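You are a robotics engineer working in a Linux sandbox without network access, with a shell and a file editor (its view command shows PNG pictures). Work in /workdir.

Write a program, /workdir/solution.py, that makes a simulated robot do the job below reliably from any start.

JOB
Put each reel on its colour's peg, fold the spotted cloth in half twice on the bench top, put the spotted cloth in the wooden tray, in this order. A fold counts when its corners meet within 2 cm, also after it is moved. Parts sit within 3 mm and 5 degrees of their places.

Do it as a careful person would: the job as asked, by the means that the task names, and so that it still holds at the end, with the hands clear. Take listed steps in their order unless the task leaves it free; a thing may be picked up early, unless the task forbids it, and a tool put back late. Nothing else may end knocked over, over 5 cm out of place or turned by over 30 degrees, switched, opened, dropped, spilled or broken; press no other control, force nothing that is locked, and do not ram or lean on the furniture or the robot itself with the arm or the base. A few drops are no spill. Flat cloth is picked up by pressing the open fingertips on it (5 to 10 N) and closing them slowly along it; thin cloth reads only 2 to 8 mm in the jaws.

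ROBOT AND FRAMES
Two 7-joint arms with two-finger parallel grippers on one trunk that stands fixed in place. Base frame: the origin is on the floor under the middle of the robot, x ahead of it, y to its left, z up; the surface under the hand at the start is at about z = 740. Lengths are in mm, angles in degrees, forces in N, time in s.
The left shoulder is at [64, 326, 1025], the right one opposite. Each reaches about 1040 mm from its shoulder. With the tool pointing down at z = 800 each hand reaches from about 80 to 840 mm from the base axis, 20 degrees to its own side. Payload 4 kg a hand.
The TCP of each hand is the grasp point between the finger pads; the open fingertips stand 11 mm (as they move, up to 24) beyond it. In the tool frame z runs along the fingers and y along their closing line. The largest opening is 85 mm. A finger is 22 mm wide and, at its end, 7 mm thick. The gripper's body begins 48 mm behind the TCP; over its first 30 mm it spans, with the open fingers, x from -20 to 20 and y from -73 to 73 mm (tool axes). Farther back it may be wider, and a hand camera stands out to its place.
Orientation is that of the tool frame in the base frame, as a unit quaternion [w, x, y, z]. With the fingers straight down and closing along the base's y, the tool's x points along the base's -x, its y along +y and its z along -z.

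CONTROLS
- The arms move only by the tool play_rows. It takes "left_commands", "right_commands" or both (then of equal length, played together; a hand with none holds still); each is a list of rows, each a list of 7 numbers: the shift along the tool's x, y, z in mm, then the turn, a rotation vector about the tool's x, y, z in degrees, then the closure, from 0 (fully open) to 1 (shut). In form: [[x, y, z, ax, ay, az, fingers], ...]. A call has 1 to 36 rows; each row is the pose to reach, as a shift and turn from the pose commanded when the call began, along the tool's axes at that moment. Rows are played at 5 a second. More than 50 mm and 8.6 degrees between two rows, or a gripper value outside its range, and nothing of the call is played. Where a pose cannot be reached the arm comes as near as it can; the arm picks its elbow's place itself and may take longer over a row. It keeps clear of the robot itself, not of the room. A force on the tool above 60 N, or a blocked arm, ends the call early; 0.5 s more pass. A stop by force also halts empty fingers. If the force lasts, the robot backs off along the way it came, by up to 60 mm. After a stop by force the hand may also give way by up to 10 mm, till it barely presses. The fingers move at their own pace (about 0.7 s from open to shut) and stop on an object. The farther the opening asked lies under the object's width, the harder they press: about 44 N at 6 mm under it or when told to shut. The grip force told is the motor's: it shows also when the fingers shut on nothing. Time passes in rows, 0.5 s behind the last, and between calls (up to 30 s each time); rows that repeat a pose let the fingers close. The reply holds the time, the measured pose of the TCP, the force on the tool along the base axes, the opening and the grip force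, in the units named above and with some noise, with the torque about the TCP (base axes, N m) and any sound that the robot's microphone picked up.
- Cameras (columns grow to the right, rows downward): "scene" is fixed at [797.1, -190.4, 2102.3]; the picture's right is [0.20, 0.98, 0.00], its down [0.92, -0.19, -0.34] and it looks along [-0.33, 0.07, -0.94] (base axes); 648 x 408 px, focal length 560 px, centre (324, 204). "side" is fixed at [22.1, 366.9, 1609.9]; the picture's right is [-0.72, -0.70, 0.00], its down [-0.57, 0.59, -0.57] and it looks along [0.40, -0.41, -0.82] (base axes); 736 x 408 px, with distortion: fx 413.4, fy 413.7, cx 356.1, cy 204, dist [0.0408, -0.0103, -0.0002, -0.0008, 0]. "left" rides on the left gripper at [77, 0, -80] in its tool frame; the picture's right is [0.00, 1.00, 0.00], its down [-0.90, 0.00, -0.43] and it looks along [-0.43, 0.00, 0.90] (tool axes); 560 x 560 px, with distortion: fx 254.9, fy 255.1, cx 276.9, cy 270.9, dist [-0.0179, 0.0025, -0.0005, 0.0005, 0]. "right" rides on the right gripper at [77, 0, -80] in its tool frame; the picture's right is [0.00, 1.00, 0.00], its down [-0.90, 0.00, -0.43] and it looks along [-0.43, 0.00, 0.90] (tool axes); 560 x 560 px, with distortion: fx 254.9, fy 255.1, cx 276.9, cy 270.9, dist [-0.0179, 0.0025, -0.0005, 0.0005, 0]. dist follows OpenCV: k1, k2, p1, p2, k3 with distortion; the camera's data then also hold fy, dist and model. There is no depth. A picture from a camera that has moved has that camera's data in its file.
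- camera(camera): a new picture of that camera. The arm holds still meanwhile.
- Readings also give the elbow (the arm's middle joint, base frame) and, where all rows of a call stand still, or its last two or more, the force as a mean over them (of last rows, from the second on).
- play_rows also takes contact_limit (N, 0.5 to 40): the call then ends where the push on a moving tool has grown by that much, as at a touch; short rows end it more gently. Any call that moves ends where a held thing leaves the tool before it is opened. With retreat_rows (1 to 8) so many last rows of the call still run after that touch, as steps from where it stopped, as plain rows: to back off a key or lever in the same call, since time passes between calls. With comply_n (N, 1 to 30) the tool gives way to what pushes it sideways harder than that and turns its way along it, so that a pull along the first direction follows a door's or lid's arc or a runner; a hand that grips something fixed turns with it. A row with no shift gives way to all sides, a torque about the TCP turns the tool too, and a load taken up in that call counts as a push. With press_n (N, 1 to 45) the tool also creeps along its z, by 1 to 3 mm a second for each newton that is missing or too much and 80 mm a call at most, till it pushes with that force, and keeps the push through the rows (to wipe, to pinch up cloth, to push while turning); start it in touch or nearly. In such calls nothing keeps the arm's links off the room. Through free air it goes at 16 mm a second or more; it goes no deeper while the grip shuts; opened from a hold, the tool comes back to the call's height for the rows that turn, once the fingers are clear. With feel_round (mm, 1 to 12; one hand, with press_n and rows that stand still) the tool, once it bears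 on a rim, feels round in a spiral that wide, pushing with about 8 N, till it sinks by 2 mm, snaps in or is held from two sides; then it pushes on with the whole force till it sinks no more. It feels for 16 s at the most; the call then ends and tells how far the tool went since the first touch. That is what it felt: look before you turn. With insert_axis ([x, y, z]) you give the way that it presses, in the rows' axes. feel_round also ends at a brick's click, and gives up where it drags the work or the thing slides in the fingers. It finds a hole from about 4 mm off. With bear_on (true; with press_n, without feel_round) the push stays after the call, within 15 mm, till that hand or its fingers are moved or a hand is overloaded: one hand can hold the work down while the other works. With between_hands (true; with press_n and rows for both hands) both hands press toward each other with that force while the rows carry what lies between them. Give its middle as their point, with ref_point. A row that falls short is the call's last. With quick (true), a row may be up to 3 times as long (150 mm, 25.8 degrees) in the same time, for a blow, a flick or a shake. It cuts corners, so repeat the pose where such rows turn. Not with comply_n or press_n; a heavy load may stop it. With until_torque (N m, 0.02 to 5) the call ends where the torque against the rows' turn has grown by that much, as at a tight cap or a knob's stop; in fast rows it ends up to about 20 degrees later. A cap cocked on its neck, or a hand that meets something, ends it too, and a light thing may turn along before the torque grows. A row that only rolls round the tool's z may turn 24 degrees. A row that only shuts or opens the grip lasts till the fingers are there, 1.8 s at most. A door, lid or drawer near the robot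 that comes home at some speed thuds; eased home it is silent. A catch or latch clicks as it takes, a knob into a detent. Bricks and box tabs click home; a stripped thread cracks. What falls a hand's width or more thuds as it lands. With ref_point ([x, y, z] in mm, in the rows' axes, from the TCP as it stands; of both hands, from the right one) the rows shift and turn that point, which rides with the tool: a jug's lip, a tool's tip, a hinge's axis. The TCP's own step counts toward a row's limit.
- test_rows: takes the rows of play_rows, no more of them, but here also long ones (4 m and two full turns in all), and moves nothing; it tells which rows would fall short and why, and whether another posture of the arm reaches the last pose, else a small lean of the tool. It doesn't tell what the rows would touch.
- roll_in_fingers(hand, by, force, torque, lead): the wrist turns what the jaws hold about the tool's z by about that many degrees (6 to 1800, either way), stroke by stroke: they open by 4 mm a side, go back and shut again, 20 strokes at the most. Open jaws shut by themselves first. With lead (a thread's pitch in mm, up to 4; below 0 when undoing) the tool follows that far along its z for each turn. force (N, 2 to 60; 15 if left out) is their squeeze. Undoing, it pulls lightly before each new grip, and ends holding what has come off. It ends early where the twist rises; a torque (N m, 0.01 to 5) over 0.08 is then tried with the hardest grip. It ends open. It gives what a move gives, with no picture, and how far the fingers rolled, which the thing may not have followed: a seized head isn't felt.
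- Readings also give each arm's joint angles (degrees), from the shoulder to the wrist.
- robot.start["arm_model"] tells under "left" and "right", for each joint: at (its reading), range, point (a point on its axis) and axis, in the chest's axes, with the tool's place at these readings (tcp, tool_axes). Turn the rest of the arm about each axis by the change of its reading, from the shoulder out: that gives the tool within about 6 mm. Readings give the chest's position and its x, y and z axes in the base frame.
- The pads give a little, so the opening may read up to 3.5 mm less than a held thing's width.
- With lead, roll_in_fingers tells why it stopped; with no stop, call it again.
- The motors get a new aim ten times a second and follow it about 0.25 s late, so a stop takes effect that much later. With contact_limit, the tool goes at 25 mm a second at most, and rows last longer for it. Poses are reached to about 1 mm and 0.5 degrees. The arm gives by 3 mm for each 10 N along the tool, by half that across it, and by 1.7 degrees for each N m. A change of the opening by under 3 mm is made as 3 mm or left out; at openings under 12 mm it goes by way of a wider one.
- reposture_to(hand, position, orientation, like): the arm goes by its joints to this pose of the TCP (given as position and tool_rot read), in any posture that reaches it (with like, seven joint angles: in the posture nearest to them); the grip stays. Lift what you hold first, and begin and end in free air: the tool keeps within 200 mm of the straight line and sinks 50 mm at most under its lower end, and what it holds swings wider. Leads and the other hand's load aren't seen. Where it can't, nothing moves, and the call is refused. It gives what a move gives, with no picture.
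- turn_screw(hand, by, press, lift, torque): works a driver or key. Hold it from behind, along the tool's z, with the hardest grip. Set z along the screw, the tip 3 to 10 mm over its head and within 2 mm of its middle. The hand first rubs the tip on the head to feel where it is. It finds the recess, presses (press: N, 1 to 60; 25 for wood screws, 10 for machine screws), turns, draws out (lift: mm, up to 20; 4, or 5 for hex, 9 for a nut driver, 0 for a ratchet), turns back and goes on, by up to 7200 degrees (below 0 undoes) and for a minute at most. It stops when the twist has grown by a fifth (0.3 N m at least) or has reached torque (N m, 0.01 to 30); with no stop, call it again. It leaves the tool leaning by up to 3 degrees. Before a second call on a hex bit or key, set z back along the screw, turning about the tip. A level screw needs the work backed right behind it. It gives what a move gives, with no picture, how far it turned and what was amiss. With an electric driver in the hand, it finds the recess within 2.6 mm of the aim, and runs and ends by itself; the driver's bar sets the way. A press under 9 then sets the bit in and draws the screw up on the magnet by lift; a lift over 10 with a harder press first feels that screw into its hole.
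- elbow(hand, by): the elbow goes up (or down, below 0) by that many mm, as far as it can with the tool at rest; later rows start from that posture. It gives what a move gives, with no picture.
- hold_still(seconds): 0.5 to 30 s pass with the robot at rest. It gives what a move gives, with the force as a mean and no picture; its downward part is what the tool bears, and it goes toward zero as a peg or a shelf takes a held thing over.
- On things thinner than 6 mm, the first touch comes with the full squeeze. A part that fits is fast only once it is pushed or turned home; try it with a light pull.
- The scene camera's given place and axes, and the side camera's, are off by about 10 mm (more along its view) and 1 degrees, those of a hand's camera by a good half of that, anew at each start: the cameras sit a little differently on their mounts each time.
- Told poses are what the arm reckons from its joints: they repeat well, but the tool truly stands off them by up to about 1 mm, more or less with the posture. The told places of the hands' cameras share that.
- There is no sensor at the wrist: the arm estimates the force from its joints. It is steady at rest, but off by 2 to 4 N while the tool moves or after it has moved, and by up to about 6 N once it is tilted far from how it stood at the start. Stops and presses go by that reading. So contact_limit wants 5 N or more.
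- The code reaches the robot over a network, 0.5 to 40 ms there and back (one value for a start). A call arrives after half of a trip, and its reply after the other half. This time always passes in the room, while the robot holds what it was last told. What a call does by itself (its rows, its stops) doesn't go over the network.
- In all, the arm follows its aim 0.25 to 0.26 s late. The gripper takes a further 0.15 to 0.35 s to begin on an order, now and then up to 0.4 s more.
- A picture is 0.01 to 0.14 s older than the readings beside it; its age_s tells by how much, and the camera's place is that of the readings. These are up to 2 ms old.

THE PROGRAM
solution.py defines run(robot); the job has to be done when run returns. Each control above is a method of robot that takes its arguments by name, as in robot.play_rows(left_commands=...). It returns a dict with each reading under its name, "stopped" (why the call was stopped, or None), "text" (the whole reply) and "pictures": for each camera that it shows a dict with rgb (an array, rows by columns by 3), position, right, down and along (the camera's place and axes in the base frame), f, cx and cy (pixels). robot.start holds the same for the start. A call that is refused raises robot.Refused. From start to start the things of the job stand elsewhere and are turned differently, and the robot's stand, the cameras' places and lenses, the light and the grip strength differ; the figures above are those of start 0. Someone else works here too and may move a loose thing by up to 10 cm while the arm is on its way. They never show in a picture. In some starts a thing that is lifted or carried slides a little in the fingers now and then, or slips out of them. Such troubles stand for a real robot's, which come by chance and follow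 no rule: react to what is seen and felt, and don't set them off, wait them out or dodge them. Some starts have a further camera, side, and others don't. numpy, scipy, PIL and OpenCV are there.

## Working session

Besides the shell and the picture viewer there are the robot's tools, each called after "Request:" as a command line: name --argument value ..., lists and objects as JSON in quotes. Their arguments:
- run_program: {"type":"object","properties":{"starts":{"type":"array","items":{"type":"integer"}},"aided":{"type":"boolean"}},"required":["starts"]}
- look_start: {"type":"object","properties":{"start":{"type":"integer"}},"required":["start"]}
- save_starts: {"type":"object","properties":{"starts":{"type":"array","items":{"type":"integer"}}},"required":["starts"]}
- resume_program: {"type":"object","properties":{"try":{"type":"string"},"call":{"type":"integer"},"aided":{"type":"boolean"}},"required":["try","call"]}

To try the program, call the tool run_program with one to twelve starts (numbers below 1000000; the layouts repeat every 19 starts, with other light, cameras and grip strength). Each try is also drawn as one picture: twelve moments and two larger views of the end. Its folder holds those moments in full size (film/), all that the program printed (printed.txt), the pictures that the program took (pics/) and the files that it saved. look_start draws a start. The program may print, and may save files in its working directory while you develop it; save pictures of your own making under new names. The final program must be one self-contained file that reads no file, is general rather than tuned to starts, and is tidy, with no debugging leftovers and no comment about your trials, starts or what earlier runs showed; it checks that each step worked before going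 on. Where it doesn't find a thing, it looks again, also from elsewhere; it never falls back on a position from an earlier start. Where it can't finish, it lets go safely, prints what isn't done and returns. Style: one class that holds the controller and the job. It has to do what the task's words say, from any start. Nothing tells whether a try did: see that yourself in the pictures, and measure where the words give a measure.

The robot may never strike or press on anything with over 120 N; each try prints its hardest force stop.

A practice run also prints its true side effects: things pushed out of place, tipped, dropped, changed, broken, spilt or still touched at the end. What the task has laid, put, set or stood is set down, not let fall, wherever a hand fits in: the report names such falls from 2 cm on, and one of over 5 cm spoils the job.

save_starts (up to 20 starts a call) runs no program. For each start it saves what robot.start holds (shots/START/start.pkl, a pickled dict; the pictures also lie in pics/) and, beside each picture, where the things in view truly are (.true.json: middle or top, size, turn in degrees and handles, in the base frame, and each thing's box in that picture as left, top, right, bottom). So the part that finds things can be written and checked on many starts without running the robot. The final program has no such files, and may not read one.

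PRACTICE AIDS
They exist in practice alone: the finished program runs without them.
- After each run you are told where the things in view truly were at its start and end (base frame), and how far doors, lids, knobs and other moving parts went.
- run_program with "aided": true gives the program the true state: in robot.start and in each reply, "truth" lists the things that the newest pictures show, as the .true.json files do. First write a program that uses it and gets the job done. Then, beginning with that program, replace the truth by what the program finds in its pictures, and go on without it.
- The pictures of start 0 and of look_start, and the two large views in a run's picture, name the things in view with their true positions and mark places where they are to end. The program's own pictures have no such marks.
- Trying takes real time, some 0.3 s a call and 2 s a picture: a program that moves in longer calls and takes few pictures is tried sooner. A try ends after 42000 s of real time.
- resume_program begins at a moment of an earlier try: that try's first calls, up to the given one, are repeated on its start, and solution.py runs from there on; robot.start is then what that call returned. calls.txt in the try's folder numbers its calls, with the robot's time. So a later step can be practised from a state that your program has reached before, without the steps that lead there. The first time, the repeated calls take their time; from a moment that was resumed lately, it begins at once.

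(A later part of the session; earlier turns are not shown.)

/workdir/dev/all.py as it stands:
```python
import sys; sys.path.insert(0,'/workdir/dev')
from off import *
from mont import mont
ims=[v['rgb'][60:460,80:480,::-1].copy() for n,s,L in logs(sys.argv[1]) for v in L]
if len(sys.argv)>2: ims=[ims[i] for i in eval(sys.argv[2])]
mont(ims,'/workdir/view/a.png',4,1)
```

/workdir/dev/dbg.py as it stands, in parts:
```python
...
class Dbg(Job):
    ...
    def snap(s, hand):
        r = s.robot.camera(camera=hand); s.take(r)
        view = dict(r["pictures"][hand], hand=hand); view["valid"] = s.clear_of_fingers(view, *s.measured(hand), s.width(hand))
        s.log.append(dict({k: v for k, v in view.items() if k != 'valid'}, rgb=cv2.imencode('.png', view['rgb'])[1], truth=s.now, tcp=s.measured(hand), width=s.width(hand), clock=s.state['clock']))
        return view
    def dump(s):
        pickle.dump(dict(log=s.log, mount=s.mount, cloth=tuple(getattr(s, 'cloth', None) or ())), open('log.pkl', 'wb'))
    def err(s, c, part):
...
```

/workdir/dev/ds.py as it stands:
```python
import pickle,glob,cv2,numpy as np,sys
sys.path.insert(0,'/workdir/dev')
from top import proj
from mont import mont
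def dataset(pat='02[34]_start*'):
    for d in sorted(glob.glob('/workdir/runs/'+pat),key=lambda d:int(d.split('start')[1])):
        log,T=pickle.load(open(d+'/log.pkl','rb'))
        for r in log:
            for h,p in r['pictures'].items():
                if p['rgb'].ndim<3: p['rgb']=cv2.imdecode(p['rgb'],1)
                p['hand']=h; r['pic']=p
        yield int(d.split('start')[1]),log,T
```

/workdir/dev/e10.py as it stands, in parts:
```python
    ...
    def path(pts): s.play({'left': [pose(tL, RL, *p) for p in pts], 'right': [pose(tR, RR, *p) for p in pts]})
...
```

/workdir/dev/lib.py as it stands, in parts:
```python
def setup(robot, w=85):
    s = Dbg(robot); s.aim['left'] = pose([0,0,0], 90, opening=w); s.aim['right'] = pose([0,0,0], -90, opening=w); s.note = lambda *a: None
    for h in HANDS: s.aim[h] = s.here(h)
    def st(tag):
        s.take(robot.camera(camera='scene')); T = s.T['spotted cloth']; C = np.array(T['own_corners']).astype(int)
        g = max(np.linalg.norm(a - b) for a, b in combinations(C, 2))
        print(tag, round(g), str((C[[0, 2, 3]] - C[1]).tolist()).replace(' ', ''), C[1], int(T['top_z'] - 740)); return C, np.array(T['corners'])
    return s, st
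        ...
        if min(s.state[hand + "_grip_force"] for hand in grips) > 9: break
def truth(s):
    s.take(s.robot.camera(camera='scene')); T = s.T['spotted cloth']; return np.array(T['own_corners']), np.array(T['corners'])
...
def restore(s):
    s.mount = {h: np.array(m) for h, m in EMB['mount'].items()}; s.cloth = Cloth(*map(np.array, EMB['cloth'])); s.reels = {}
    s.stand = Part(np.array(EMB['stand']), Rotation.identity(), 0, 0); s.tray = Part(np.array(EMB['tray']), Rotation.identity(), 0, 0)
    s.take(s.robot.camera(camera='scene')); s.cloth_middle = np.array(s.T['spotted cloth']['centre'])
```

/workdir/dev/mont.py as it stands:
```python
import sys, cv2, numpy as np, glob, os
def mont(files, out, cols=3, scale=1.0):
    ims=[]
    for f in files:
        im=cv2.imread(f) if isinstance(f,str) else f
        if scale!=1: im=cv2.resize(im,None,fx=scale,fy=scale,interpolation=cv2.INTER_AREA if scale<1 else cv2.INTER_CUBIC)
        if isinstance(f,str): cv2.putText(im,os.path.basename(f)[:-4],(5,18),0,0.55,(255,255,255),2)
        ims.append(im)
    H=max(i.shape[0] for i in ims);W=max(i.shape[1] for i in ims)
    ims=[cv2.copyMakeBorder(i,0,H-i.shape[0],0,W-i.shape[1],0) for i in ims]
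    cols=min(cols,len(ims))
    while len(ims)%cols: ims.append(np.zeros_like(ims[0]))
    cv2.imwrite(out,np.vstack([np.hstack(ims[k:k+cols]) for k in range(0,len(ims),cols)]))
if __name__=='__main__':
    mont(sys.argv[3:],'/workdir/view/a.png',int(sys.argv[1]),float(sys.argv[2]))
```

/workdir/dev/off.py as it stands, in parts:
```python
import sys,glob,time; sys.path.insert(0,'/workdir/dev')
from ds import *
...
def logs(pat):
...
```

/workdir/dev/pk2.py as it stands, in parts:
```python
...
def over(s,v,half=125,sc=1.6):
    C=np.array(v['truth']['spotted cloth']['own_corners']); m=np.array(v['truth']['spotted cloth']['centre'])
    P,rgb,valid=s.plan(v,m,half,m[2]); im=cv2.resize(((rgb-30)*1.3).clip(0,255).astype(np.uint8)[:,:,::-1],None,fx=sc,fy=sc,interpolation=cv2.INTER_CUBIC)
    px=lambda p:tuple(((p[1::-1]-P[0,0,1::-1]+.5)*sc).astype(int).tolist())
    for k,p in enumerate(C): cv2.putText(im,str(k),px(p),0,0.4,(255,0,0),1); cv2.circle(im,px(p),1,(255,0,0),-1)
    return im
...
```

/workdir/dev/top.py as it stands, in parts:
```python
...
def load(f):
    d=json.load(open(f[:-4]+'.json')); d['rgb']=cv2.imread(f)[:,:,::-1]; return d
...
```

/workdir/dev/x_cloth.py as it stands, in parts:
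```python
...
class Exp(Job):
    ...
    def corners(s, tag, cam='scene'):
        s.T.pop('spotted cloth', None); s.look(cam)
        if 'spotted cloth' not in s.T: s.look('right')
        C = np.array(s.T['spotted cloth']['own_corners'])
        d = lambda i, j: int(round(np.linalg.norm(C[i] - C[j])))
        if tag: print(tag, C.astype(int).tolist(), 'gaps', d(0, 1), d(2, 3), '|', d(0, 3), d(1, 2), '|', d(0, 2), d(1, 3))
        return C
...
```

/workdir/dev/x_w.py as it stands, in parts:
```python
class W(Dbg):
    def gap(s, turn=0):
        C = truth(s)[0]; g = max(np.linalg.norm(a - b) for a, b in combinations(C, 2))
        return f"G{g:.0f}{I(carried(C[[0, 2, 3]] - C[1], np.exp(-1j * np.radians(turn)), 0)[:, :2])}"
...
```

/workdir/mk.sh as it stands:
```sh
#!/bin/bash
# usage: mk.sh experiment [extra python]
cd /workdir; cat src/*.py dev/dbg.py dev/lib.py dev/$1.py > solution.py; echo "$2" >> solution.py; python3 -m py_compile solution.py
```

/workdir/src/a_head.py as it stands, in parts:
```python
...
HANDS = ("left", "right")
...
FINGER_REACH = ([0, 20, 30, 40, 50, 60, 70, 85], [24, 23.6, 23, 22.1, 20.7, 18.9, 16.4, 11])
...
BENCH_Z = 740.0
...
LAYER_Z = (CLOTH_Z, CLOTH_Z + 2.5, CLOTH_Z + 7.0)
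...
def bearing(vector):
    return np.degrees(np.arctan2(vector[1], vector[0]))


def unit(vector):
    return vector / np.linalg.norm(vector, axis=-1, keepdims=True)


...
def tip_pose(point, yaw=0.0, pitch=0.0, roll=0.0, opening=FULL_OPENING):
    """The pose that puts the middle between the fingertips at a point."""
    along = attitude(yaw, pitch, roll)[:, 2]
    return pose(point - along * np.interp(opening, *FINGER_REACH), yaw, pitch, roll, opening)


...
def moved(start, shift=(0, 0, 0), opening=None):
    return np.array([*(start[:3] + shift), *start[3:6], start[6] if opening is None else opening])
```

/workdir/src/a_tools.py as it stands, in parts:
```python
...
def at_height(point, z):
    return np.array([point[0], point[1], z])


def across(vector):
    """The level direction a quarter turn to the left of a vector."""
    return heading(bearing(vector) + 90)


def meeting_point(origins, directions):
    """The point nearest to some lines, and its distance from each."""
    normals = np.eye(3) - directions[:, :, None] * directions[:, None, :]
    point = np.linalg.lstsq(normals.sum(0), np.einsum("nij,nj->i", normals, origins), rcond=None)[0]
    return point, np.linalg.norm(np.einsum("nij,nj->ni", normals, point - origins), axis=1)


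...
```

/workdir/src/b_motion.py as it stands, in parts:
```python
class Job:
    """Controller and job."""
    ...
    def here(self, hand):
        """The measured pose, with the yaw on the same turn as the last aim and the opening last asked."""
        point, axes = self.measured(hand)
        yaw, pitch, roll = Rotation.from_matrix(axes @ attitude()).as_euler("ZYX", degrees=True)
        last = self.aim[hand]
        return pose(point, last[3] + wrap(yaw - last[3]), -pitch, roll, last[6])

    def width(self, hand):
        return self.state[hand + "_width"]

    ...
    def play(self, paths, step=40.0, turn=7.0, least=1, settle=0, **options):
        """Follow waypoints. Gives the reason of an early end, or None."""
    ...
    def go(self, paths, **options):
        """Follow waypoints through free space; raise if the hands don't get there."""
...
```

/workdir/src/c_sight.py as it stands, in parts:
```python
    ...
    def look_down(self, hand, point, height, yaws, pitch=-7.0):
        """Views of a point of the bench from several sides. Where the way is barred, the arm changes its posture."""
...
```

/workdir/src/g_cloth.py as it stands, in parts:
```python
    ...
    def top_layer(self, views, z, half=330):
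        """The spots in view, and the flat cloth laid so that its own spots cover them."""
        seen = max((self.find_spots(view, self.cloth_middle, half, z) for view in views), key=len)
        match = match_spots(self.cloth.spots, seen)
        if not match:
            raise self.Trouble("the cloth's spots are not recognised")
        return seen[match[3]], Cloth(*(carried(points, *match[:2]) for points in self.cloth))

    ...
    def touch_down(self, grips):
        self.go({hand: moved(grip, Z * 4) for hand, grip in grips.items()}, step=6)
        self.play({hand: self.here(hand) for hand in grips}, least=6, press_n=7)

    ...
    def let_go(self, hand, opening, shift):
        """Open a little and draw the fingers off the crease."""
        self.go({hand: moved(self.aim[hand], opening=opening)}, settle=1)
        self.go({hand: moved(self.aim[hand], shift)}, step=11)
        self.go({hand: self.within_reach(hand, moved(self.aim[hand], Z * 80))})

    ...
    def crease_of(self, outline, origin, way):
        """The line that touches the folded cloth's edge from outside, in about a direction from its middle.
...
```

View /workdir/view/a.png

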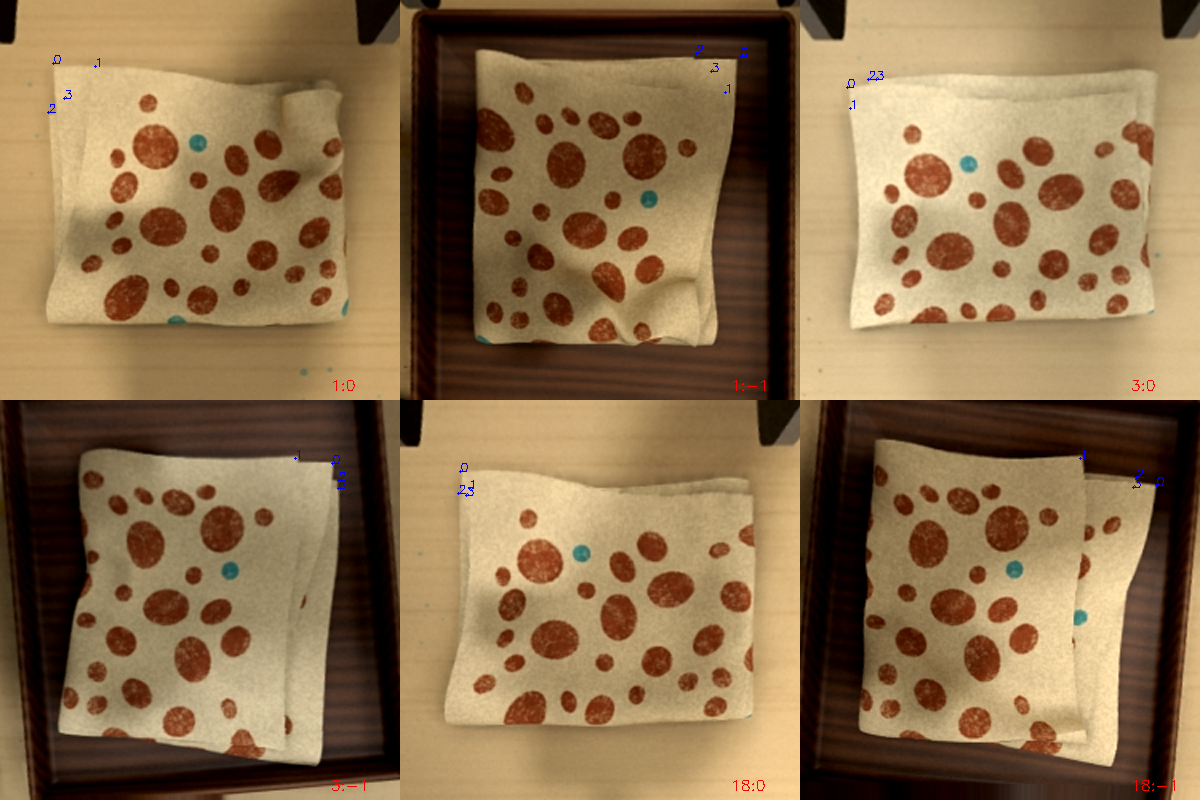

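```bash
cd /workdir; cat > dev/an.py <<'EOF'
import sys; sys.path.insert(0,'/workdir/dev')
from off import *
I=lambda a:str(np.array(a).round().astype(int).tolist()).replace(' ','')
for n,s,L in logs(sys.argv[1]):
    print('start',n)
    for i,v in enumerate(L):
        if 'spotted cloth' not in v['truth']: continue
        C=np.array(v['truth']['spotted cloth']['own_corners']); t,R=v['tcp']
        if v['hand']=='right' and abs(R[2,2])<0.96 and i>16 and v['width']<60:
            print(' ',i,'w',v['width'],'tip',I(t+24*R[:,2]-[0,0,740]),'loc',I(((C[:2]-t)@R-[0,0,24])),'C',I(C-[0,0,740]))
        elif i>16 and np.ptp(C,axis=0).max()<90 and not 'done' in v and all(np.ptp(np.array(u['truth'].get('spotted cloth',{'own_corners':[[0]*3,[999]*3]})['own_corners']),axis=0).max()>=90 for u in L[:i]): print(' ',i,'C',I(C-[0,0,740]))
EOF
python3 dev/an.py '078*'; python3 dev/an.py '073_start[35]'
```

```text
start 0
  22 w 54.0 tip [454,11,30] loc [[-73,-5,-3],[-66,-1,2]] C [[433,-53,1],[440,-48,3],[739,-78,3],[733,-71,1]]
  23 w 54.0 tip [500,12,29] loc [[-84,-28,-40],[-77,-25,-35]] C [[433,-53,1],[440,-48,3],[739,-78,3],[733,-71,1]]
start 1
  22 w 54.4 tip [536,-139,28] loc [[-77,-6,-10],[-51,-10,-7]] C [[507,-206,1],[513,-181,6],[808,-229,3],[807,-223,1]]
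  23 w 54.4 tip [582,-140,29] loc [[-87,-32,-47],[-63,-37,-45]] C [[507,-206,1],[512,-182,6],[808,-229,3],[807,-223,1]]
  24 w 2.4 tip [689,-267,129] loc [[-47,-6,-40],[-21,2,-45]] C [[670,-307,172],[676,-280,175],[524,-318,1],[515,-308,4]]
  25 C [[488,-314,1],[490,-288,3],[519,-317,1],[510,-307,2]]
start 3
  22 w 54.0 tip [490,-89,29] loc [[-87,11,6],[-82,13,9]] C [[482,-172,1],[486,-168,3],[786,-185,3],[782,-180,1]]
  23 w 54.0 tip [536,-89,29] loc [[-97,-14,-31],[-92,-12,-29]] C [[482,-172,1],[486,-168,3],[786,-185,3],[782,-180,1]]
  24 w 2.2 tip [666,-216,129] loc [[-54,-2,-23],[-46,6,-20]] C [[657,-265,159],[665,-257,158],[476,-273,1],[476,-267,4]]
  25 C [[476,-285,1],[489,-283,7],[471,-272,1],[471,-267,3]]
start 15
  22 w 54.0 tip [453,12,29] loc [[-77,-7,-11],[-65,-1,-3]] C [[423,-55,2],[435,-46,6],[732,-83,2],[723,-74,1]]
  23 w 54.0 tip [500,12,29] loc [[-87,-33,-48],[-75,-27,-40]] C [[423,-55,2],[435,-46,6],[732,-83,2],[723,-74,1]]
start 18
  22 w 54.0 tip [535,-139,29] loc [[-72,-3,-2],[-65,0,2]] C [[516,-202,1],[522,-197,3],[820,-225,3],[816,-219,1]]
  23 w 54.0 tip [581,-138,29] loc [[-83,-29,-39],[-76,-26,-35]] C [[516,-202,1],[522,-197,3],[820,-225,3],[816,-219,1]]
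  24 w 2.3 tip [689,-266,130] loc [[-44,-7,-30],[-35,2,-29]] C [[672,-305,163],[681,-296,163],[513,-304,1],[514,-299,4]]
  25 C [[498,-303,2],[509,-297,7],[512,-304,1],[513,-299,3]]
start 3
  22 w 54.4 tip [491,-89,29] loc [[-72,-5,-4],[-66,0,2]] C [[468,-152,1],[477,-148,3],[775,-179,2],[768,-171,1]]
  23 w 54.4 tip [536,-89,29] loc [[-83,-29,-41],[-76,-25,-35]] C [[468,-153,1],[477,-148,3],[775,-179,2],[768,-171,1]]
  24 w 2.2 tip [517,-131,14] loc [[-45,-4,-34],[-37,2,-32]] C [[477,-172,15],[484,-167,21],[775,-178,2],[768,-170,1]]
  25 w 2.2 tip [640,-215,130] loc [[-44,-8,-34],[-36,3,-31]] C [[621,-253,166],[632,-245,166],[463,-275,1],[465,-269,5]]
  26 w 2.2 tip [499,-232,14] loc [[-43,-11,-34],[-37,3,-32]] C [[470,-273,38],[482,-266,44],[461,-275,1],[463,-269,5]]
start 5
  22 w 54.3 tip [489,-89,29] loc [[-71,-4,-2],[-64,1,2]] C [[470,-151,1],[477,-147,4],[776,-172,3],[771,-166,1]]
  23 w 54.3 tip [536,-88,30] loc [[-82,-30,-39],[-76,-25,-35]] C [[470,-151,1],[477,-147,4],[776,-172,3],[771,-166,1]]
  24 w 2.3 tip [516,-131,15] loc [[-43,-6,-32],[-35,2,-31]] C [[478,-169,14],[485,-165,22],[776,-171,3],[771,-165,1]]
  25 w 2.3 tip [640,-215,130] loc [[-43,-6,-32],[-34,2,-31]] C [[624,-252,165],[632,-243,165],[463,-270,1],[463,-264,4]]
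  26 w 2.3 tip [498,-227,15] loc [[-42,-7,-33],[-34,2,-31]] C [[473,-267,40],[481,-259,43],[462,-270,1],[462,-264,4]]
```

```bash
cd /workdir; cat > dev/an2.py <<'EOF'
import sys; sys.path.insert(0,'/workdir/dev')
from off import *
from mont import mont
I=lambda a:str(np.array(a).round(1).tolist()).replace(' ','')
ims=[]
for n,s,L in logs(sys.argv[1]):
    C=np.array([v for v in L if 'spotted cloth' in v['truth']][2]['truth']['spotted cloth']['own_corners'])
    print(n,I((s.cloth.corners-C)[:,:2]),C[:,2])
    i=[k for k,v in enumerate(L) if v['hand']=='right' and k>14 and v['width']==v['width'] and abs(v['tcp'][1][2,2])<0.96][0]
    if n in eval(sys.argv[2]): ims+=[cv2.resize(L[k]['rgb'][:,:,::-1],(400,400)) for k in (i-3,i-2,i-1,i)]
mont(ims,'/workdir/view/a.png',4,1)
EOF
python3 dev/an2.py '078*' '[1,3]'
```

```text
0 [[-2.5,1.1],[-2.3,0.4],[-1.7,0.6],[-1.9,1.4]] [741. 741. 741. 742.]
1 [[0.1,0.2],[-0.6,-2.1],[0.4,-0.3],[1.1,-0.9]] [757. 741. 741. 742.]
3 [[-0.5,1.4],[0.2,0.0],[0.5,-1.0],[-0.2,0.4]] [741. 741. 741. 742.]
15 [[-0.7,2.1],[-1.1,-0.5],[0.4,0.4],[0.9,0.0]] [751. 741. 741. 742.]
18 [[-0.6,1.1],[-0.8,0.5],[-5.7,-47.1],[-0.6,-0.4]] [741. 740. 795. 742.]
```

View /workdir/view/a.png

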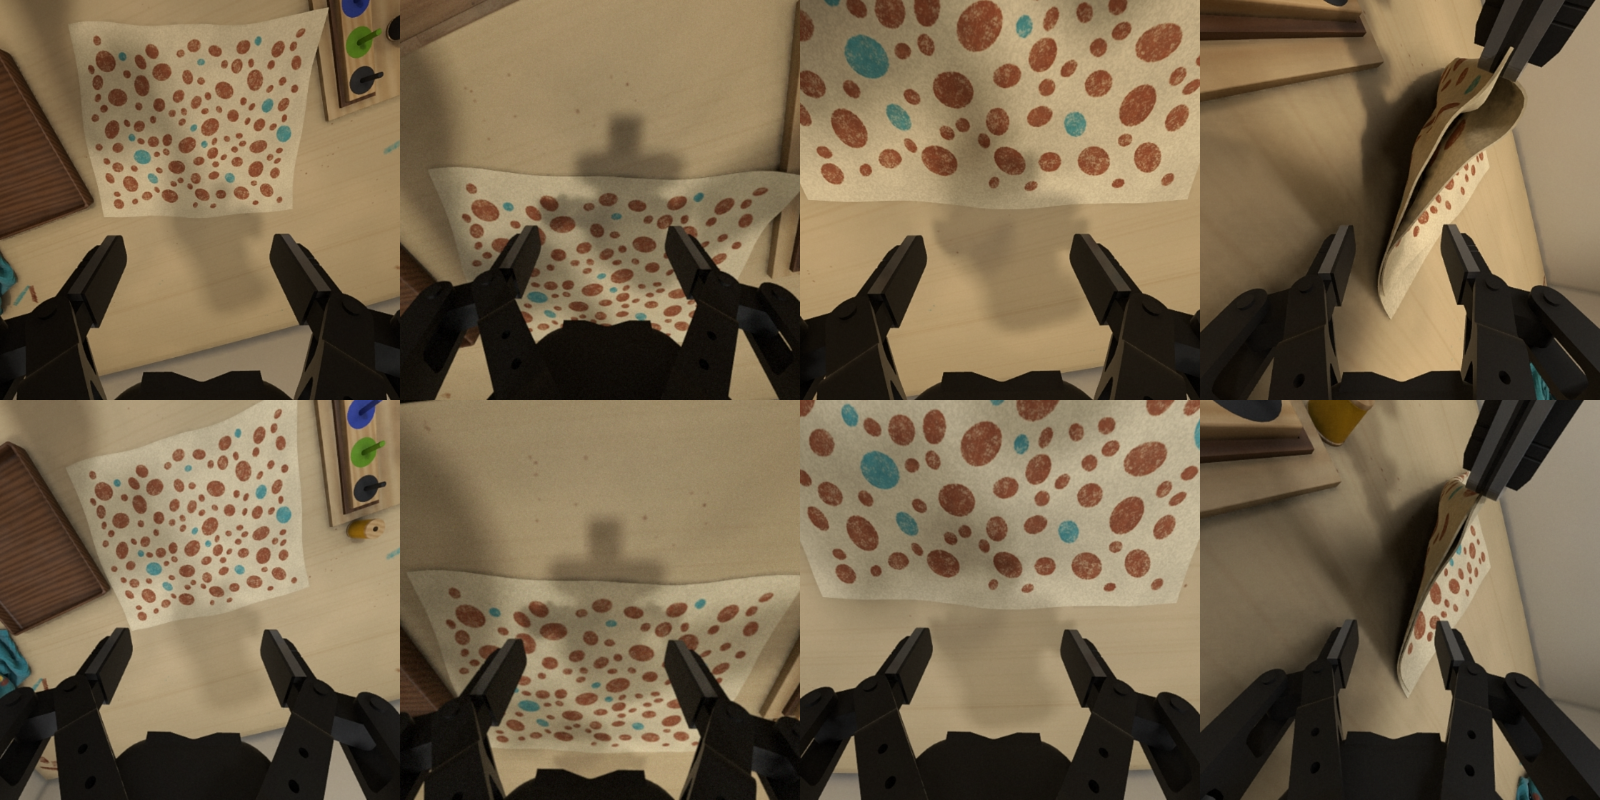

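```bash
cd /workdir; cat dev/kin.py; python3 - <<'EOF'
import pickle, numpy as np
s=pickle.load(open('shots/0/start.pkl','rb'))
for h in ('left','right'):
    m=s['arm_model'][h]; print(h,{k:np.round(v,2).tolist() for k,v in m.items() if k in('at','range')})
EOF
head -c 600 runs/078_start0/calls.txt | tail -3
```

```text
class Kin:
    def __init__(s, start, h):
        m = start['arm_model'][h]; C = np.array(start['chest axes']).T; o = np.array(start['chest position'])
        s.q0 = np.array(m['at']); s.lim = np.array(m['range'])
        s.pt = np.array(m['point']) @ C.T + o; s.ax = np.array(m['axis']) @ C.T
        s.ax /= np.linalg.norm(s.ax, axis=1)[:, None]
        s.tcp = C @ np.array(m['tcp']) + o; s.R = Rot.from_matrix(C @ np.array(m['tool_axes']).T).as_matrix()
    def fk(s, q):
        Rs = Rot.from_rotvec(s.ax * np.radians(q - s.q0)[:, None]).as_matrix()
        R = np.eye(3); t = np.zeros(3); pts = []; axs = []
        for Ri, p, a in zip(Rs, s.pt, s.ax):
            pts.append(R @ p + t); axs.append(R @ a)
            t = t + R @ (p - Ri @ p); R = R @ Ri
        return R @ s.tcp + t, R @ s.R, np.array(pts), np.array(axs)
    def ik(s, P, R, q, like=None, it=40):
        q = np.array(q, float); lo, hi = s.lim[:, 0] + 3, s.lim[:, 1] - 3
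        for k in range(it):
            p, Q, pts, axs = s.fk(q)
            e = np.r_[(P - p) / 300, Rot.from_matrix(R @ Q.T).as_rotvec()]
            J = np.vstack([np.cross(axs, p - pts).T / 300, axs.T])
            Ji = J.T @ np.linalg.inv(J @ J.T + 1e-3 * np.eye(6))
            d = Ji @ e
            if like is not None and k < it - 8: d += 0.4 * (np.eye(7) - Ji @ J) @ np.radians((like - q) * [1, 1, 1, 1, 1, 1, 0.2])
            elif np.linalg.norm(e) < 1e-3: break
            q = np.clip(q + np.degrees(d) / max(1, np.abs(d).max() / 0.5), lo, hi)
        return q, np.linalg.norm(e) < 4e-3
left {'at': [135.26, -47.36, 81.45, 93.93, 46.81, 93.58, 126.03], 'range': [[-175.0, 175.0], [-126.0, 126.0], [-175.0, 175.0], [2.0, 145.0], [-175.0, 175.0], [-117.0, 117.0], [-175.0, 175.0]]}
right {'at': [-1.36, 31.08, -36.85, 77.76, 18.38, 77.13, 144.37], 'range': [[-175.0, 175.0], [-126.0, 126.0], [-175.0, 175.0], [2.0, 145.0], [-175.0, 175.0], [-117.0, 117.0], [-175.0, 175.0]]}
31 52.6 s play_rows
32 52.6 s camera
33 52.6
```

```bash
cd /workdir; python3 - <<'EOF'
s=open('dev/dbg.py').read()
s=s.replace("    def dump(s):\n        pickle.dump(dict(","""    def play(s, paths, **k):
        stop = Job.play(s, paths, **k); import sys
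        s.__dict__.setdefault('trace', []).append((sys._getframe(2).f_code.co_name, {h: (s.here(h), s.state[h + '_joint angles'], s.width(h)) for h in HANDS}, stop, s.state['clock']))
        return stop
    def dump(s):
        pickle.dump(dict(trace=s.__dict__.get('trace'), """)
open('dev/dbg.py','w').write(s)
EOF
sed -i 's/^def truth(s):/def gap(s, turn=0, n=2):\n    C = truth(s)[0]; g = max(np.linalg.norm(a - b) for a, b in combinations(C, 2))\n    return f"G{g:.0f}{I(carried(C[[0, 2, 3]] - C[1], np.exp(-1j * np.radians(turn)), 0)[:, :n])}"\ndef truth(s):/' dev/lib.py
cat > dev/x_z.py <<'EOF'
def run(robot):
    s, st = setup(robot); restore(s)
    try:
        for back, o, pn, yaw in TRIALS:
            C, _ = truth(s); m = np.array(s.T['spotted cloth']['centre']); m[2] = 745; m[1] -= back
            grip = tip_pose(m, yaw, opening=o)
            s.go({'right': [moved(grip, Z * 90), moved(grip, Z * 22)]}, settle=1)
            s.touch_down({'right': grip}); s.play({'right': s.here('right')}, least=4, press_n=pn); low = s.here('right')
            s.play({'right': moved(s.here('right'), opening=0)}, least=14, press_n=pn)
            for _ in range(3):
                s.go({'right': moved(s.here('right'), Z * 2, 0)}, settle=3)
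                if s.state["right_grip_force"] > 9: break
            s.snap('right'); print((o, pn), 'w', s.width('right'), gap(s, -90), end=' '); at = s.here('right')
            s.go({'right': moved(at, Z * 70)}, step=10, settle=2); s.snap('right'); print(gap(s, -90, 3), s.width('right'), end=' ')
            s.go({'right': moved(at, Z * 3)}, step=10); s.play({'right': s.here('right')}, least=4, press_n=5)
            s.play({'right': moved(s.here('right'), opening=o)}, least=12, press_n=5)
            s.go({'right': moved(s.here('right'), Z * 90)}, step=15); s.snap('right'); print(gap(s, -90))
    except Job.Trouble as e: print('TROUBLE', e, [l[:200] for l in s.state['text'].split('\n') if 'reach' in l])
    finally: s.dump()
EOF
./mk.sh x_z "$(cat dev/emb5.py)
TRIALS=[(0,84,10,-180),(0,84,22,-180),(0,60,22,-90)]"
```

```text
(no output)
```

Request:
resume_program --try "075_start5" --call 100 --aided true

```text
start 5: the program ran to its end; ended at 265 s after 35 calls; force stops 2, the hardest at 73 N; side effects: cover cloth is still touched; picture: runs/079_start5/film.png
truly, at the start (base frame, mm): red waxed thread reel middle [266.0, 134.0, 769.0], turned -95.0 degrees; yellow waxed thread reel middle [543.0, 94.0, 760.0], turned 155.0 degrees; blue waxed thread reel middle [252.0, 218.0, 755.0], turned -180.0 degrees; green waxed thread reel middle [361.0, 220.0, 754.0], turned -11.0 degrees; black waxed thread reel middle [444.0, 145.0, 769.0], turned -90.0 degrees; spotted cloth middle [450.0, -199.0, 741.0], its own corners [[318.0, 7.0, 741.0], [276.0, -354.0, 741.0], [573.0, -397.0, 741.0], [615.0, -37.0, 742.0]], 100% lying open; bench top top [585.0, -255.0, 740.0], turned -90.0 degrees; sewing tray top [329.0, -539.0, 745.0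], turned -91.0 degrees; reel stand middle [385.0, 60.0, 771.0], turned -90.0 degrees; reel board middle [385.0, 100.0, 747.0], turned -90.0 degrees; wooden tray middle [329.0, -539.0, 752.0], turned -91.0 degrees
truly, at the end (base frame, mm): red waxed thread reel middle [266.0, 134.0, 769.0], turned -95.0 degrees; yellow waxed thread reel middle [543.0, 94.0, 760.0], turned 155.0 degrees; blue waxed thread reel middle [252.0, 218.0, 755.0], turned -180.0 degrees; green waxed thread reel middle [361.0, 220.0, 754.0], turned -11.0 degrees; black waxed thread reel middle [444.0, 145.0, 769.0], turned -90.0 degrees; spotted cloth middle [330.0, -290.0, 756.0], its own corners [[247.0, -253.0, 744.0], [291.0, -254.0, 747.0], [241.0, -259.0, 741.0], [250.0, -257.0, 743.0]], 14% lying open; bench top top [585.0, -255.0, 740.0], turned -90.0 degrees; sewing tray top [329.0, -539.0, 745.0], turned -91.0 degrees; wooden tray middle [329.0, -539.0, 752.0], turned -91.0 degrees; reel board middle [385.0, 100.0, 747.0], turned -90.0 degrees; reel stand middle [385.0, 60.0, 771.0], turned -90.0 degrees
(84, 10) w 10.0 G26[[-5,-12],[5,-24],[6,-17]] G50[[-23,-32,-20],[-14,-42,-23],[-12,-36,-21]] 8.8 G46[[-4,-41],[-1,-45],[2,-39]]
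(84, 22) w 84.8 G46[[-12,-40],[-8,-45],[-5,-38]] G49[[2,-41,-12],[10,-44,-19],[4,-36,-15]] 11.6 TROUBLE a move ended early (stopped in row 7 (right hand): the force on the tool passed its limit at 73 N (the readings are from after the stop); the commanded pose is now the measured one) []
```

```bash
cd /workdir; python3 dev/all.py '079*' '[0,1,2,3,4,5,7,8]'
```

```text
Traceback (most recent call last):
  File "/workdir/dev/all.py", line 5, in <module>
    if len(sys.argv)>2: ims=[ims[i] for i in eval(sys.argv[2])]
                             ~~~^^^
IndexError: list index out of range
```

View /workdir/view/a.png

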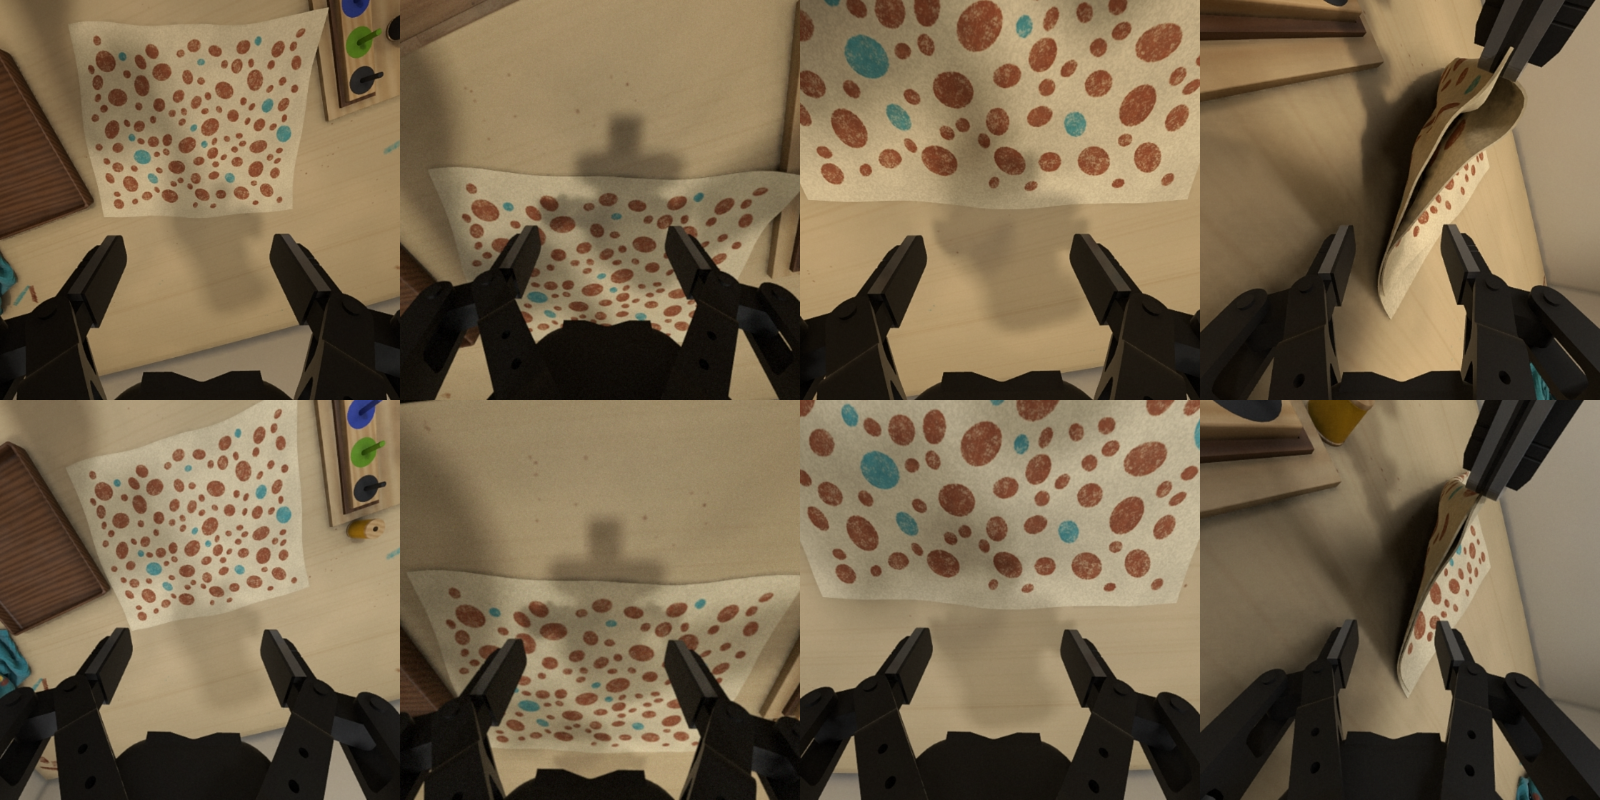

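```bash
cd /workdir; ls runs | tail -2; python3 - <<'EOF'
import pickle, numpy as np, json
for n in range(19):
    T={}
    import glob
    for f in glob.glob(f'shots/{n}/pics/*.true.json'):
        d=json.load(open(f)); d=d if isinstance(d,list) else d.get('things',d)
        for t in d: T[t['name']]=t
    st=T.get('reel board',{}).get('centre'); tr=T.get('wooden tray',{})
    print(n, st and [int(st[0]),int(st[1]-40)], 'edge',st and int(st[0]-195), 'tray',tr and [int(v) for v in tr['centre'][:2]], tr and tr.get('yaw',tr.get('turn')), end=' | ' if n%2==0 else '\n')
EOF
```

```text
078_start3
079_start5
0 [435, 160] edge 240 tray [391, -423] -95.0 | 1 [485, 10] edge 290 tray [491, -572] -90.0
2 [485, 60] edge 290 tray [494, -509] -94.0 | 3 [385, 60] edge 190 tray [384, -513] -85.0
4 [385, 60] edge 190 tray {} {} | 5 [385, 60] edge 190 tray [329, -539] -91.0
6 [435, 60] edge 240 tray [445, -515] -90.0 | 7 [435, 110] edge 240 tray [470, -455] -87.0
8 [435, 160] edge 240 tray [436, -404] -102.0 | 9 [485, 160] edge 290 tray {} {}
10 [385, 110] edge 190 tray {} {} | 11 [435, 110] edge 240 tray [405, -511] -89.0
12 [385, 110] edge 190 tray {} {} | 13 [485, 10] edge 290 tray [441, -555] -94.0
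14 [485, 60] edge 290 tray {} {} | 15 [535, 160] edge 340 tray [511, -425] -93.0
16 [435, 110] edge 240 tray {} {} | 17 [535, 60] edge 340 tray {} {}
18 [535, 10] edge 340 tray [497, -576] -95.0 | 
```

View /workdir/runs/075_start5/film.png

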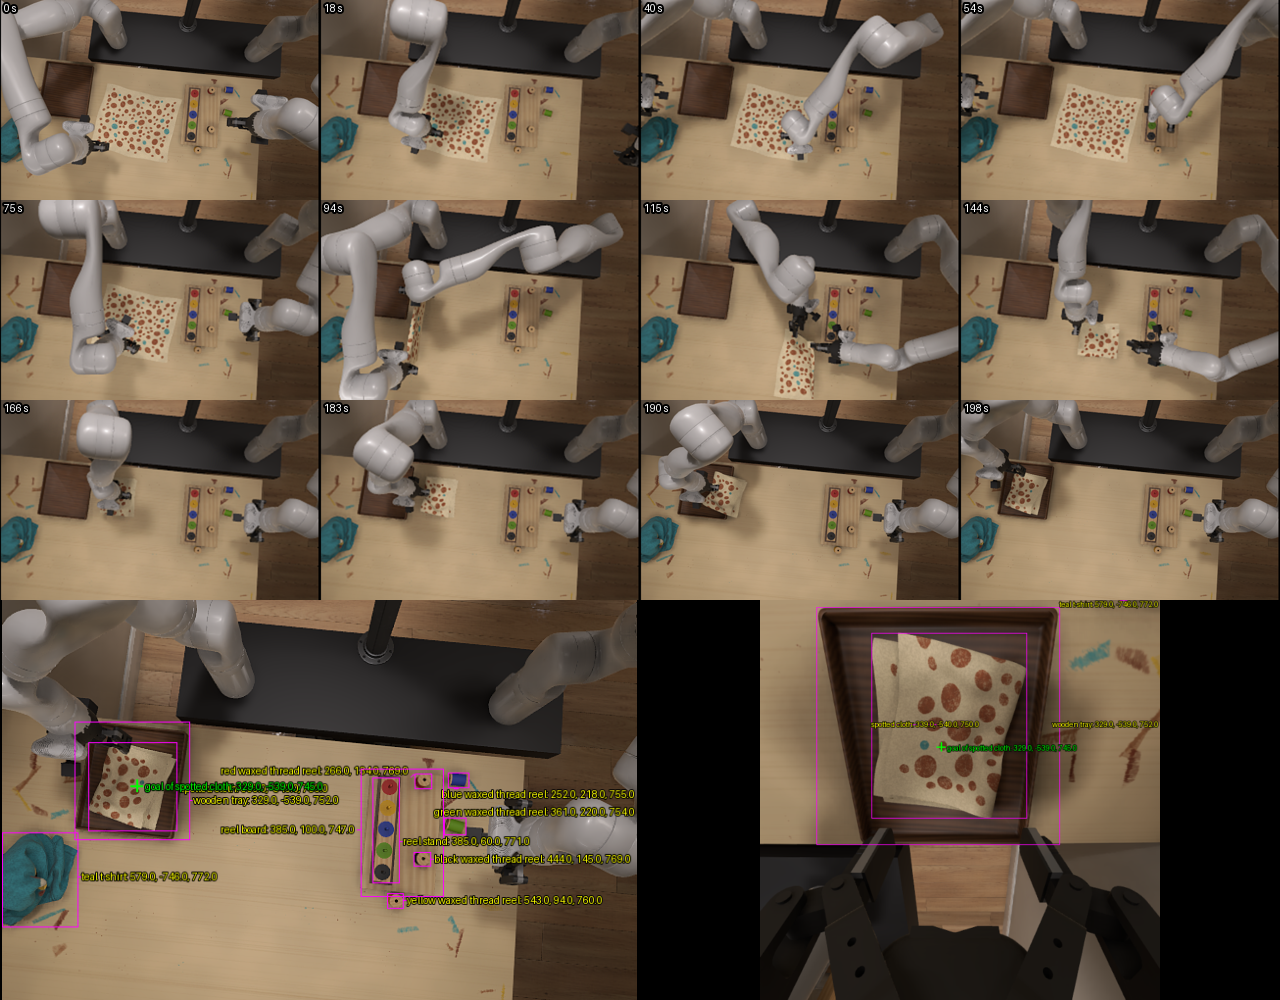

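```bash
cd /workdir; cat > dev/x_z.py <<'EOF'
def find_tip(s, yaws):
    z = LAYER_Z[2]
    views = s.look_down('right', s.cloth_middle, 240, yaws)
    spots, top = s.top_layer(views, z, 200)
    outline = np.concatenate([s.outline(view, spots, z) for view in views])
    m = at_height(spots.mean(0), z)
    (p, a), (q, b) = (s.crease_of(outline, m, unit(top.corners[k] - top.corners[1])) for k in (2, 0))
    tip = at_height(meeting_point(np.array([p, q]), np.array([across(a), across(b)]))[0], BENCH_Z)
    print(I(tip[:2]), round(bearing(a)), round(bearing(b)), gap(s, bearing(a)), end=' ')
    return tip, a, b
def run(robot):
    s, st = setup(robot); restore(s)
    try:
        tip, a, b = find_tip(s, (-90, -180)); d = unit(a + b); T = bearing(a)
        if MODE == 'straddle': grip = tip_pose(tip - DEPTH * d, bearing(d), opening=OPEN); drift = 0 * d
        if MODE == 'tip': grip = tip_pose(tip + (OPEN / 2 - DEPTH) * d + 3 * Z, bearing(d) - 90, 0, -7, OPEN); drift = -d * OPEN / 2
        if MODE == 'nose': grip = tip_pose(tip - SIDEW * b + (OPEN / 2 - DEPTH) * a + 3 * Z, T - 90, 0, -9, OPEN); drift = -a * OPEN / 2
        s.go({'right': [moved(grip, Z * 90), moved(grip, Z * 22)]}, settle=1)
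        s.touch_down({'right': grip}); s.snap('right')
        here = s.here('right'); reach = np.interp(OPEN, *FINGER_REACH)
        s.play({'right': [moved(here, drift * t + Z * (np.interp(OPEN * (1 - t), *FINGER_REACH) - reach), OPEN * (1 - t)) for t in np.linspace(0, 1, 9)[1:]]}, press_n=PN)
        for _ in range(3):
            s.go({'right': moved(s.here('right'), Z * 2, 0)}, settle=3)
            if s.state["right_grip_force"] > 9: break
        s.snap('right'); print('w', s.width('right'), gap(s, T), end=' '); at = s.here('right')
        for part in ([(10, 25), (30, 55)], [(130, 55)], [(200, 45), (300, 8)]):
            s.go({'right': [moved(at, d * x + Z * h) for x, h in part]}, step=14); print(gap(s, T), end=' ')
            if len(part) == 1: s.snap('right')
        s.let_go("right", 30, Z * 35 + 10 * d); print(gap(s, T))
        s.snap('right')
    except Job.Trouble as e: print('TROUBLE', e, [l[:200] for l in s.state['text'].split('\n') if 'reach' in l])
    finally: s.dump()
EOF
./mk.sh x_z "$(cat dev/emb5.py)
MODE,DEPTH,OPEN,PN='straddle',22,66,5"
```

```text
(no output)
```

Request:
resume_program --try "075_start5" --call 100 --aided true

```text
start 5: the program ran to its end; ended at 195 s after 28 calls; force stops 0; side effects: none; picture: runs/080_start5/film.png
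truly, at the start (base frame, mm): red waxed thread reel middle [266.0, 134.0, 769.0], turned -95.0 degrees; yellow waxed thread reel middle [543.0, 94.0, 760.0], turned 155.0 degrees; blue waxed thread reel middle [252.0, 218.0, 755.0], turned -180.0 degrees; green waxed thread reel middle [361.0, 220.0, 754.0], turned -11.0 degrees; black waxed thread reel middle [444.0, 145.0, 769.0], turned -90.0 degrees; spotted cloth middle [450.0, -199.0, 741.0], its own corners [[318.0, 7.0, 741.0], [276.0, -354.0, 741.0], [573.0, -397.0, 741.0], [615.0, -37.0, 742.0]], 100% lying open; bench top top [585.0, -255.0, 740.0], turned -90.0 degrees; sewing tray top [329.0, -539.0, 745.0], turned -91.0 degrees; reel stand middle [385.0, 60.0, 771.0], turned -90.0 degrees; reel board middle [385.0, 100.0, 747.0], turned -90.0 degrees; wooden tray middle [329.0, -539.0, 752.0], turned -91.0 degrees
truly, at the end (base frame, mm): red waxed thread reel middle [266.0, 134.0, 769.0], turned -95.0 degrees; yellow waxed thread reel middle [543.0, 94.0, 760.0], turned 155.0 degrees; blue waxed thread reel middle [252.0, 218.0, 755.0], turned -180.0 degrees; green waxed thread reel middle [361.0, 220.0, 754.0], turned -11.0 degrees; black waxed thread reel middle [444.0, 145.0, 769.0], turned -90.0 degrees; spotted cloth middle [547.0, -511.0, 748.0], its own corners [[488.0, -415.0, 744.0], [489.0, -433.0, 747.0], [474.0, -413.0, 741.0], [480.0, -420.0, 743.0]], 27% lying open; bench top top [585.0, -255.0, 740.0], turned -90.0 degrees; sewing tray top [329.0, -539.0, 745.0], turned -91.0 degrees; teal t-shirt middle [579.0, -746.0, 772.0], its own corners (two of the hem, then the upper outer ends) [[492.0, -753.0, 742.0], [564.0, -741.0, 741.0], [624.0, -844.0, 741.0], [520.0, -670.0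, 741.0]], the middle of its top edge [666.0, -769.0, 742.0], 21% lying open; reel board middle [385.0, 100.0, 747.0], turned -90.0 degrees; reel stand middle [385.0, 60.0, 771.0], turned -90.0 degrees; wooden tray middle [329.0, -539.0, 752.0], turned -91.0 degrees
[418,-373] -91 -7 G13[[-11,-5],[-3,-11],[-2,-5]] w 3.2 G17[[-14,-8],[-6,-14],[-5,-8]] G18[[-15,-7],[-7,-16],[-6,-9]] G22[[-17,-3],[-14,-16],[-11,-10]] G26[[-18,-2],[-20,-15],[-13,-9]] G26[[-18,-1],[-20,-15],[-13,-9]]
```

```bash
cd /workdir; ./mk.sh x_z "$(cat dev/emb5.py)
MODE,DEPTH,OPEN,PN='tip',36,42,7"
```

```text
(no output)
```

Request:
resume_program --try "075_start5" --call 100 --aided true

```text
start 5: the program ran to its end; ended at 197 s after 30 calls; force stops 0; side effects: none; picture: runs/081_start5/film.png
truly, at the start (base frame, mm): red waxed thread reel middle [266.0, 134.0, 769.0], turned -95.0 degrees; yellow waxed thread reel middle [543.0, 94.0, 760.0], turned 155.0 degrees; blue waxed thread reel middle [252.0, 218.0, 755.0], turned -180.0 degrees; green waxed thread reel middle [361.0, 220.0, 754.0], turned -11.0 degrees; black waxed thread reel middle [444.0, 145.0, 769.0], turned -90.0 degrees; spotted cloth middle [450.0, -199.0, 741.0], its own corners [[318.0, 7.0, 741.0], [276.0, -354.0, 741.0], [573.0, -397.0, 741.0], [615.0, -37.0, 742.0]], 100% lying open; bench top top [585.0, -255.0, 740.0], turned -90.0 degrees; sewing tray top [329.0, -539.0, 745.0], turned -91.0 degrees; reel stand middle [385.0, 60.0, 771.0], turned -90.0 degrees; reel board middle [385.0, 100.0, 747.0], turned -90.0 degrees; wooden tray middle [329.0, -539.0, 752.0], turned -91.0 degrees
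truly, at the end (base frame, mm): red waxed thread reel middle [266.0, 134.0, 769.0], turned -95.0 degrees; yellow waxed thread reel middle [543.0, 94.0, 760.0], turned 155.0 degrees; blue waxed thread reel middle [252.0, 218.0, 755.0], turned -180.0 degrees; green waxed thread reel middle [361.0, 220.0, 754.0], turned -11.0 degrees; black waxed thread reel middle [444.0, 145.0, 769.0], turned -90.0 degrees; spotted cloth middle [531.0, -518.0, 748.0], its own corners [[463.0, -432.0, 761.0], [462.0, -448.0, 765.0], [459.0, -437.0, 762.0], [461.0, -440.0, 761.0]], 26% lying open; bench top top [585.0, -255.0, 740.0], turned -90.0 degrees; sewing tray top [329.0, -539.0, 745.0], turned -91.0 degrees; teal t-shirt middle [579.0, -746.0, 772.0], its own corners (two of the hem, then the upper outer ends) [[492.0, -753.0, 742.0], [564.0, -741.0, 741.0], [624.0, -844.0, 741.0], [520.0, -670.0, 741.0]], the middle of its top edge [666.0, -769.0, 742.0], 21% lying open; reel board middle [385.0, 100.0, 747.0], turned -90.0 degrees; reel stand middle [385.0, 60.0, 771.0], turned -90.0 degrees; wooden tray middle [329.0, -539.0, 752.0], turned -91.0 degrees
[418,-374] -91 -7 G13[[-11,-5],[-3,-11],[-2,-5]] w 3.6 G13[[-12,-4],[-4,-10],[-3,-4]] G13[[-12,-3],[-4,-10],[-3,-4]] G12[[-12,-1],[-6,-9],[-4,-3]] G17[[-16,1],[-11,-3],[-8,-1]] G17[[-16,1],[-11,-3],[-8,-1]]
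```

```bash
cd /workdir; rm view/a.png; python3 dev/all.py '08[01]*' '[i for i in range(len(ims)) if i%6>1]'
```

```text
(no output)
```

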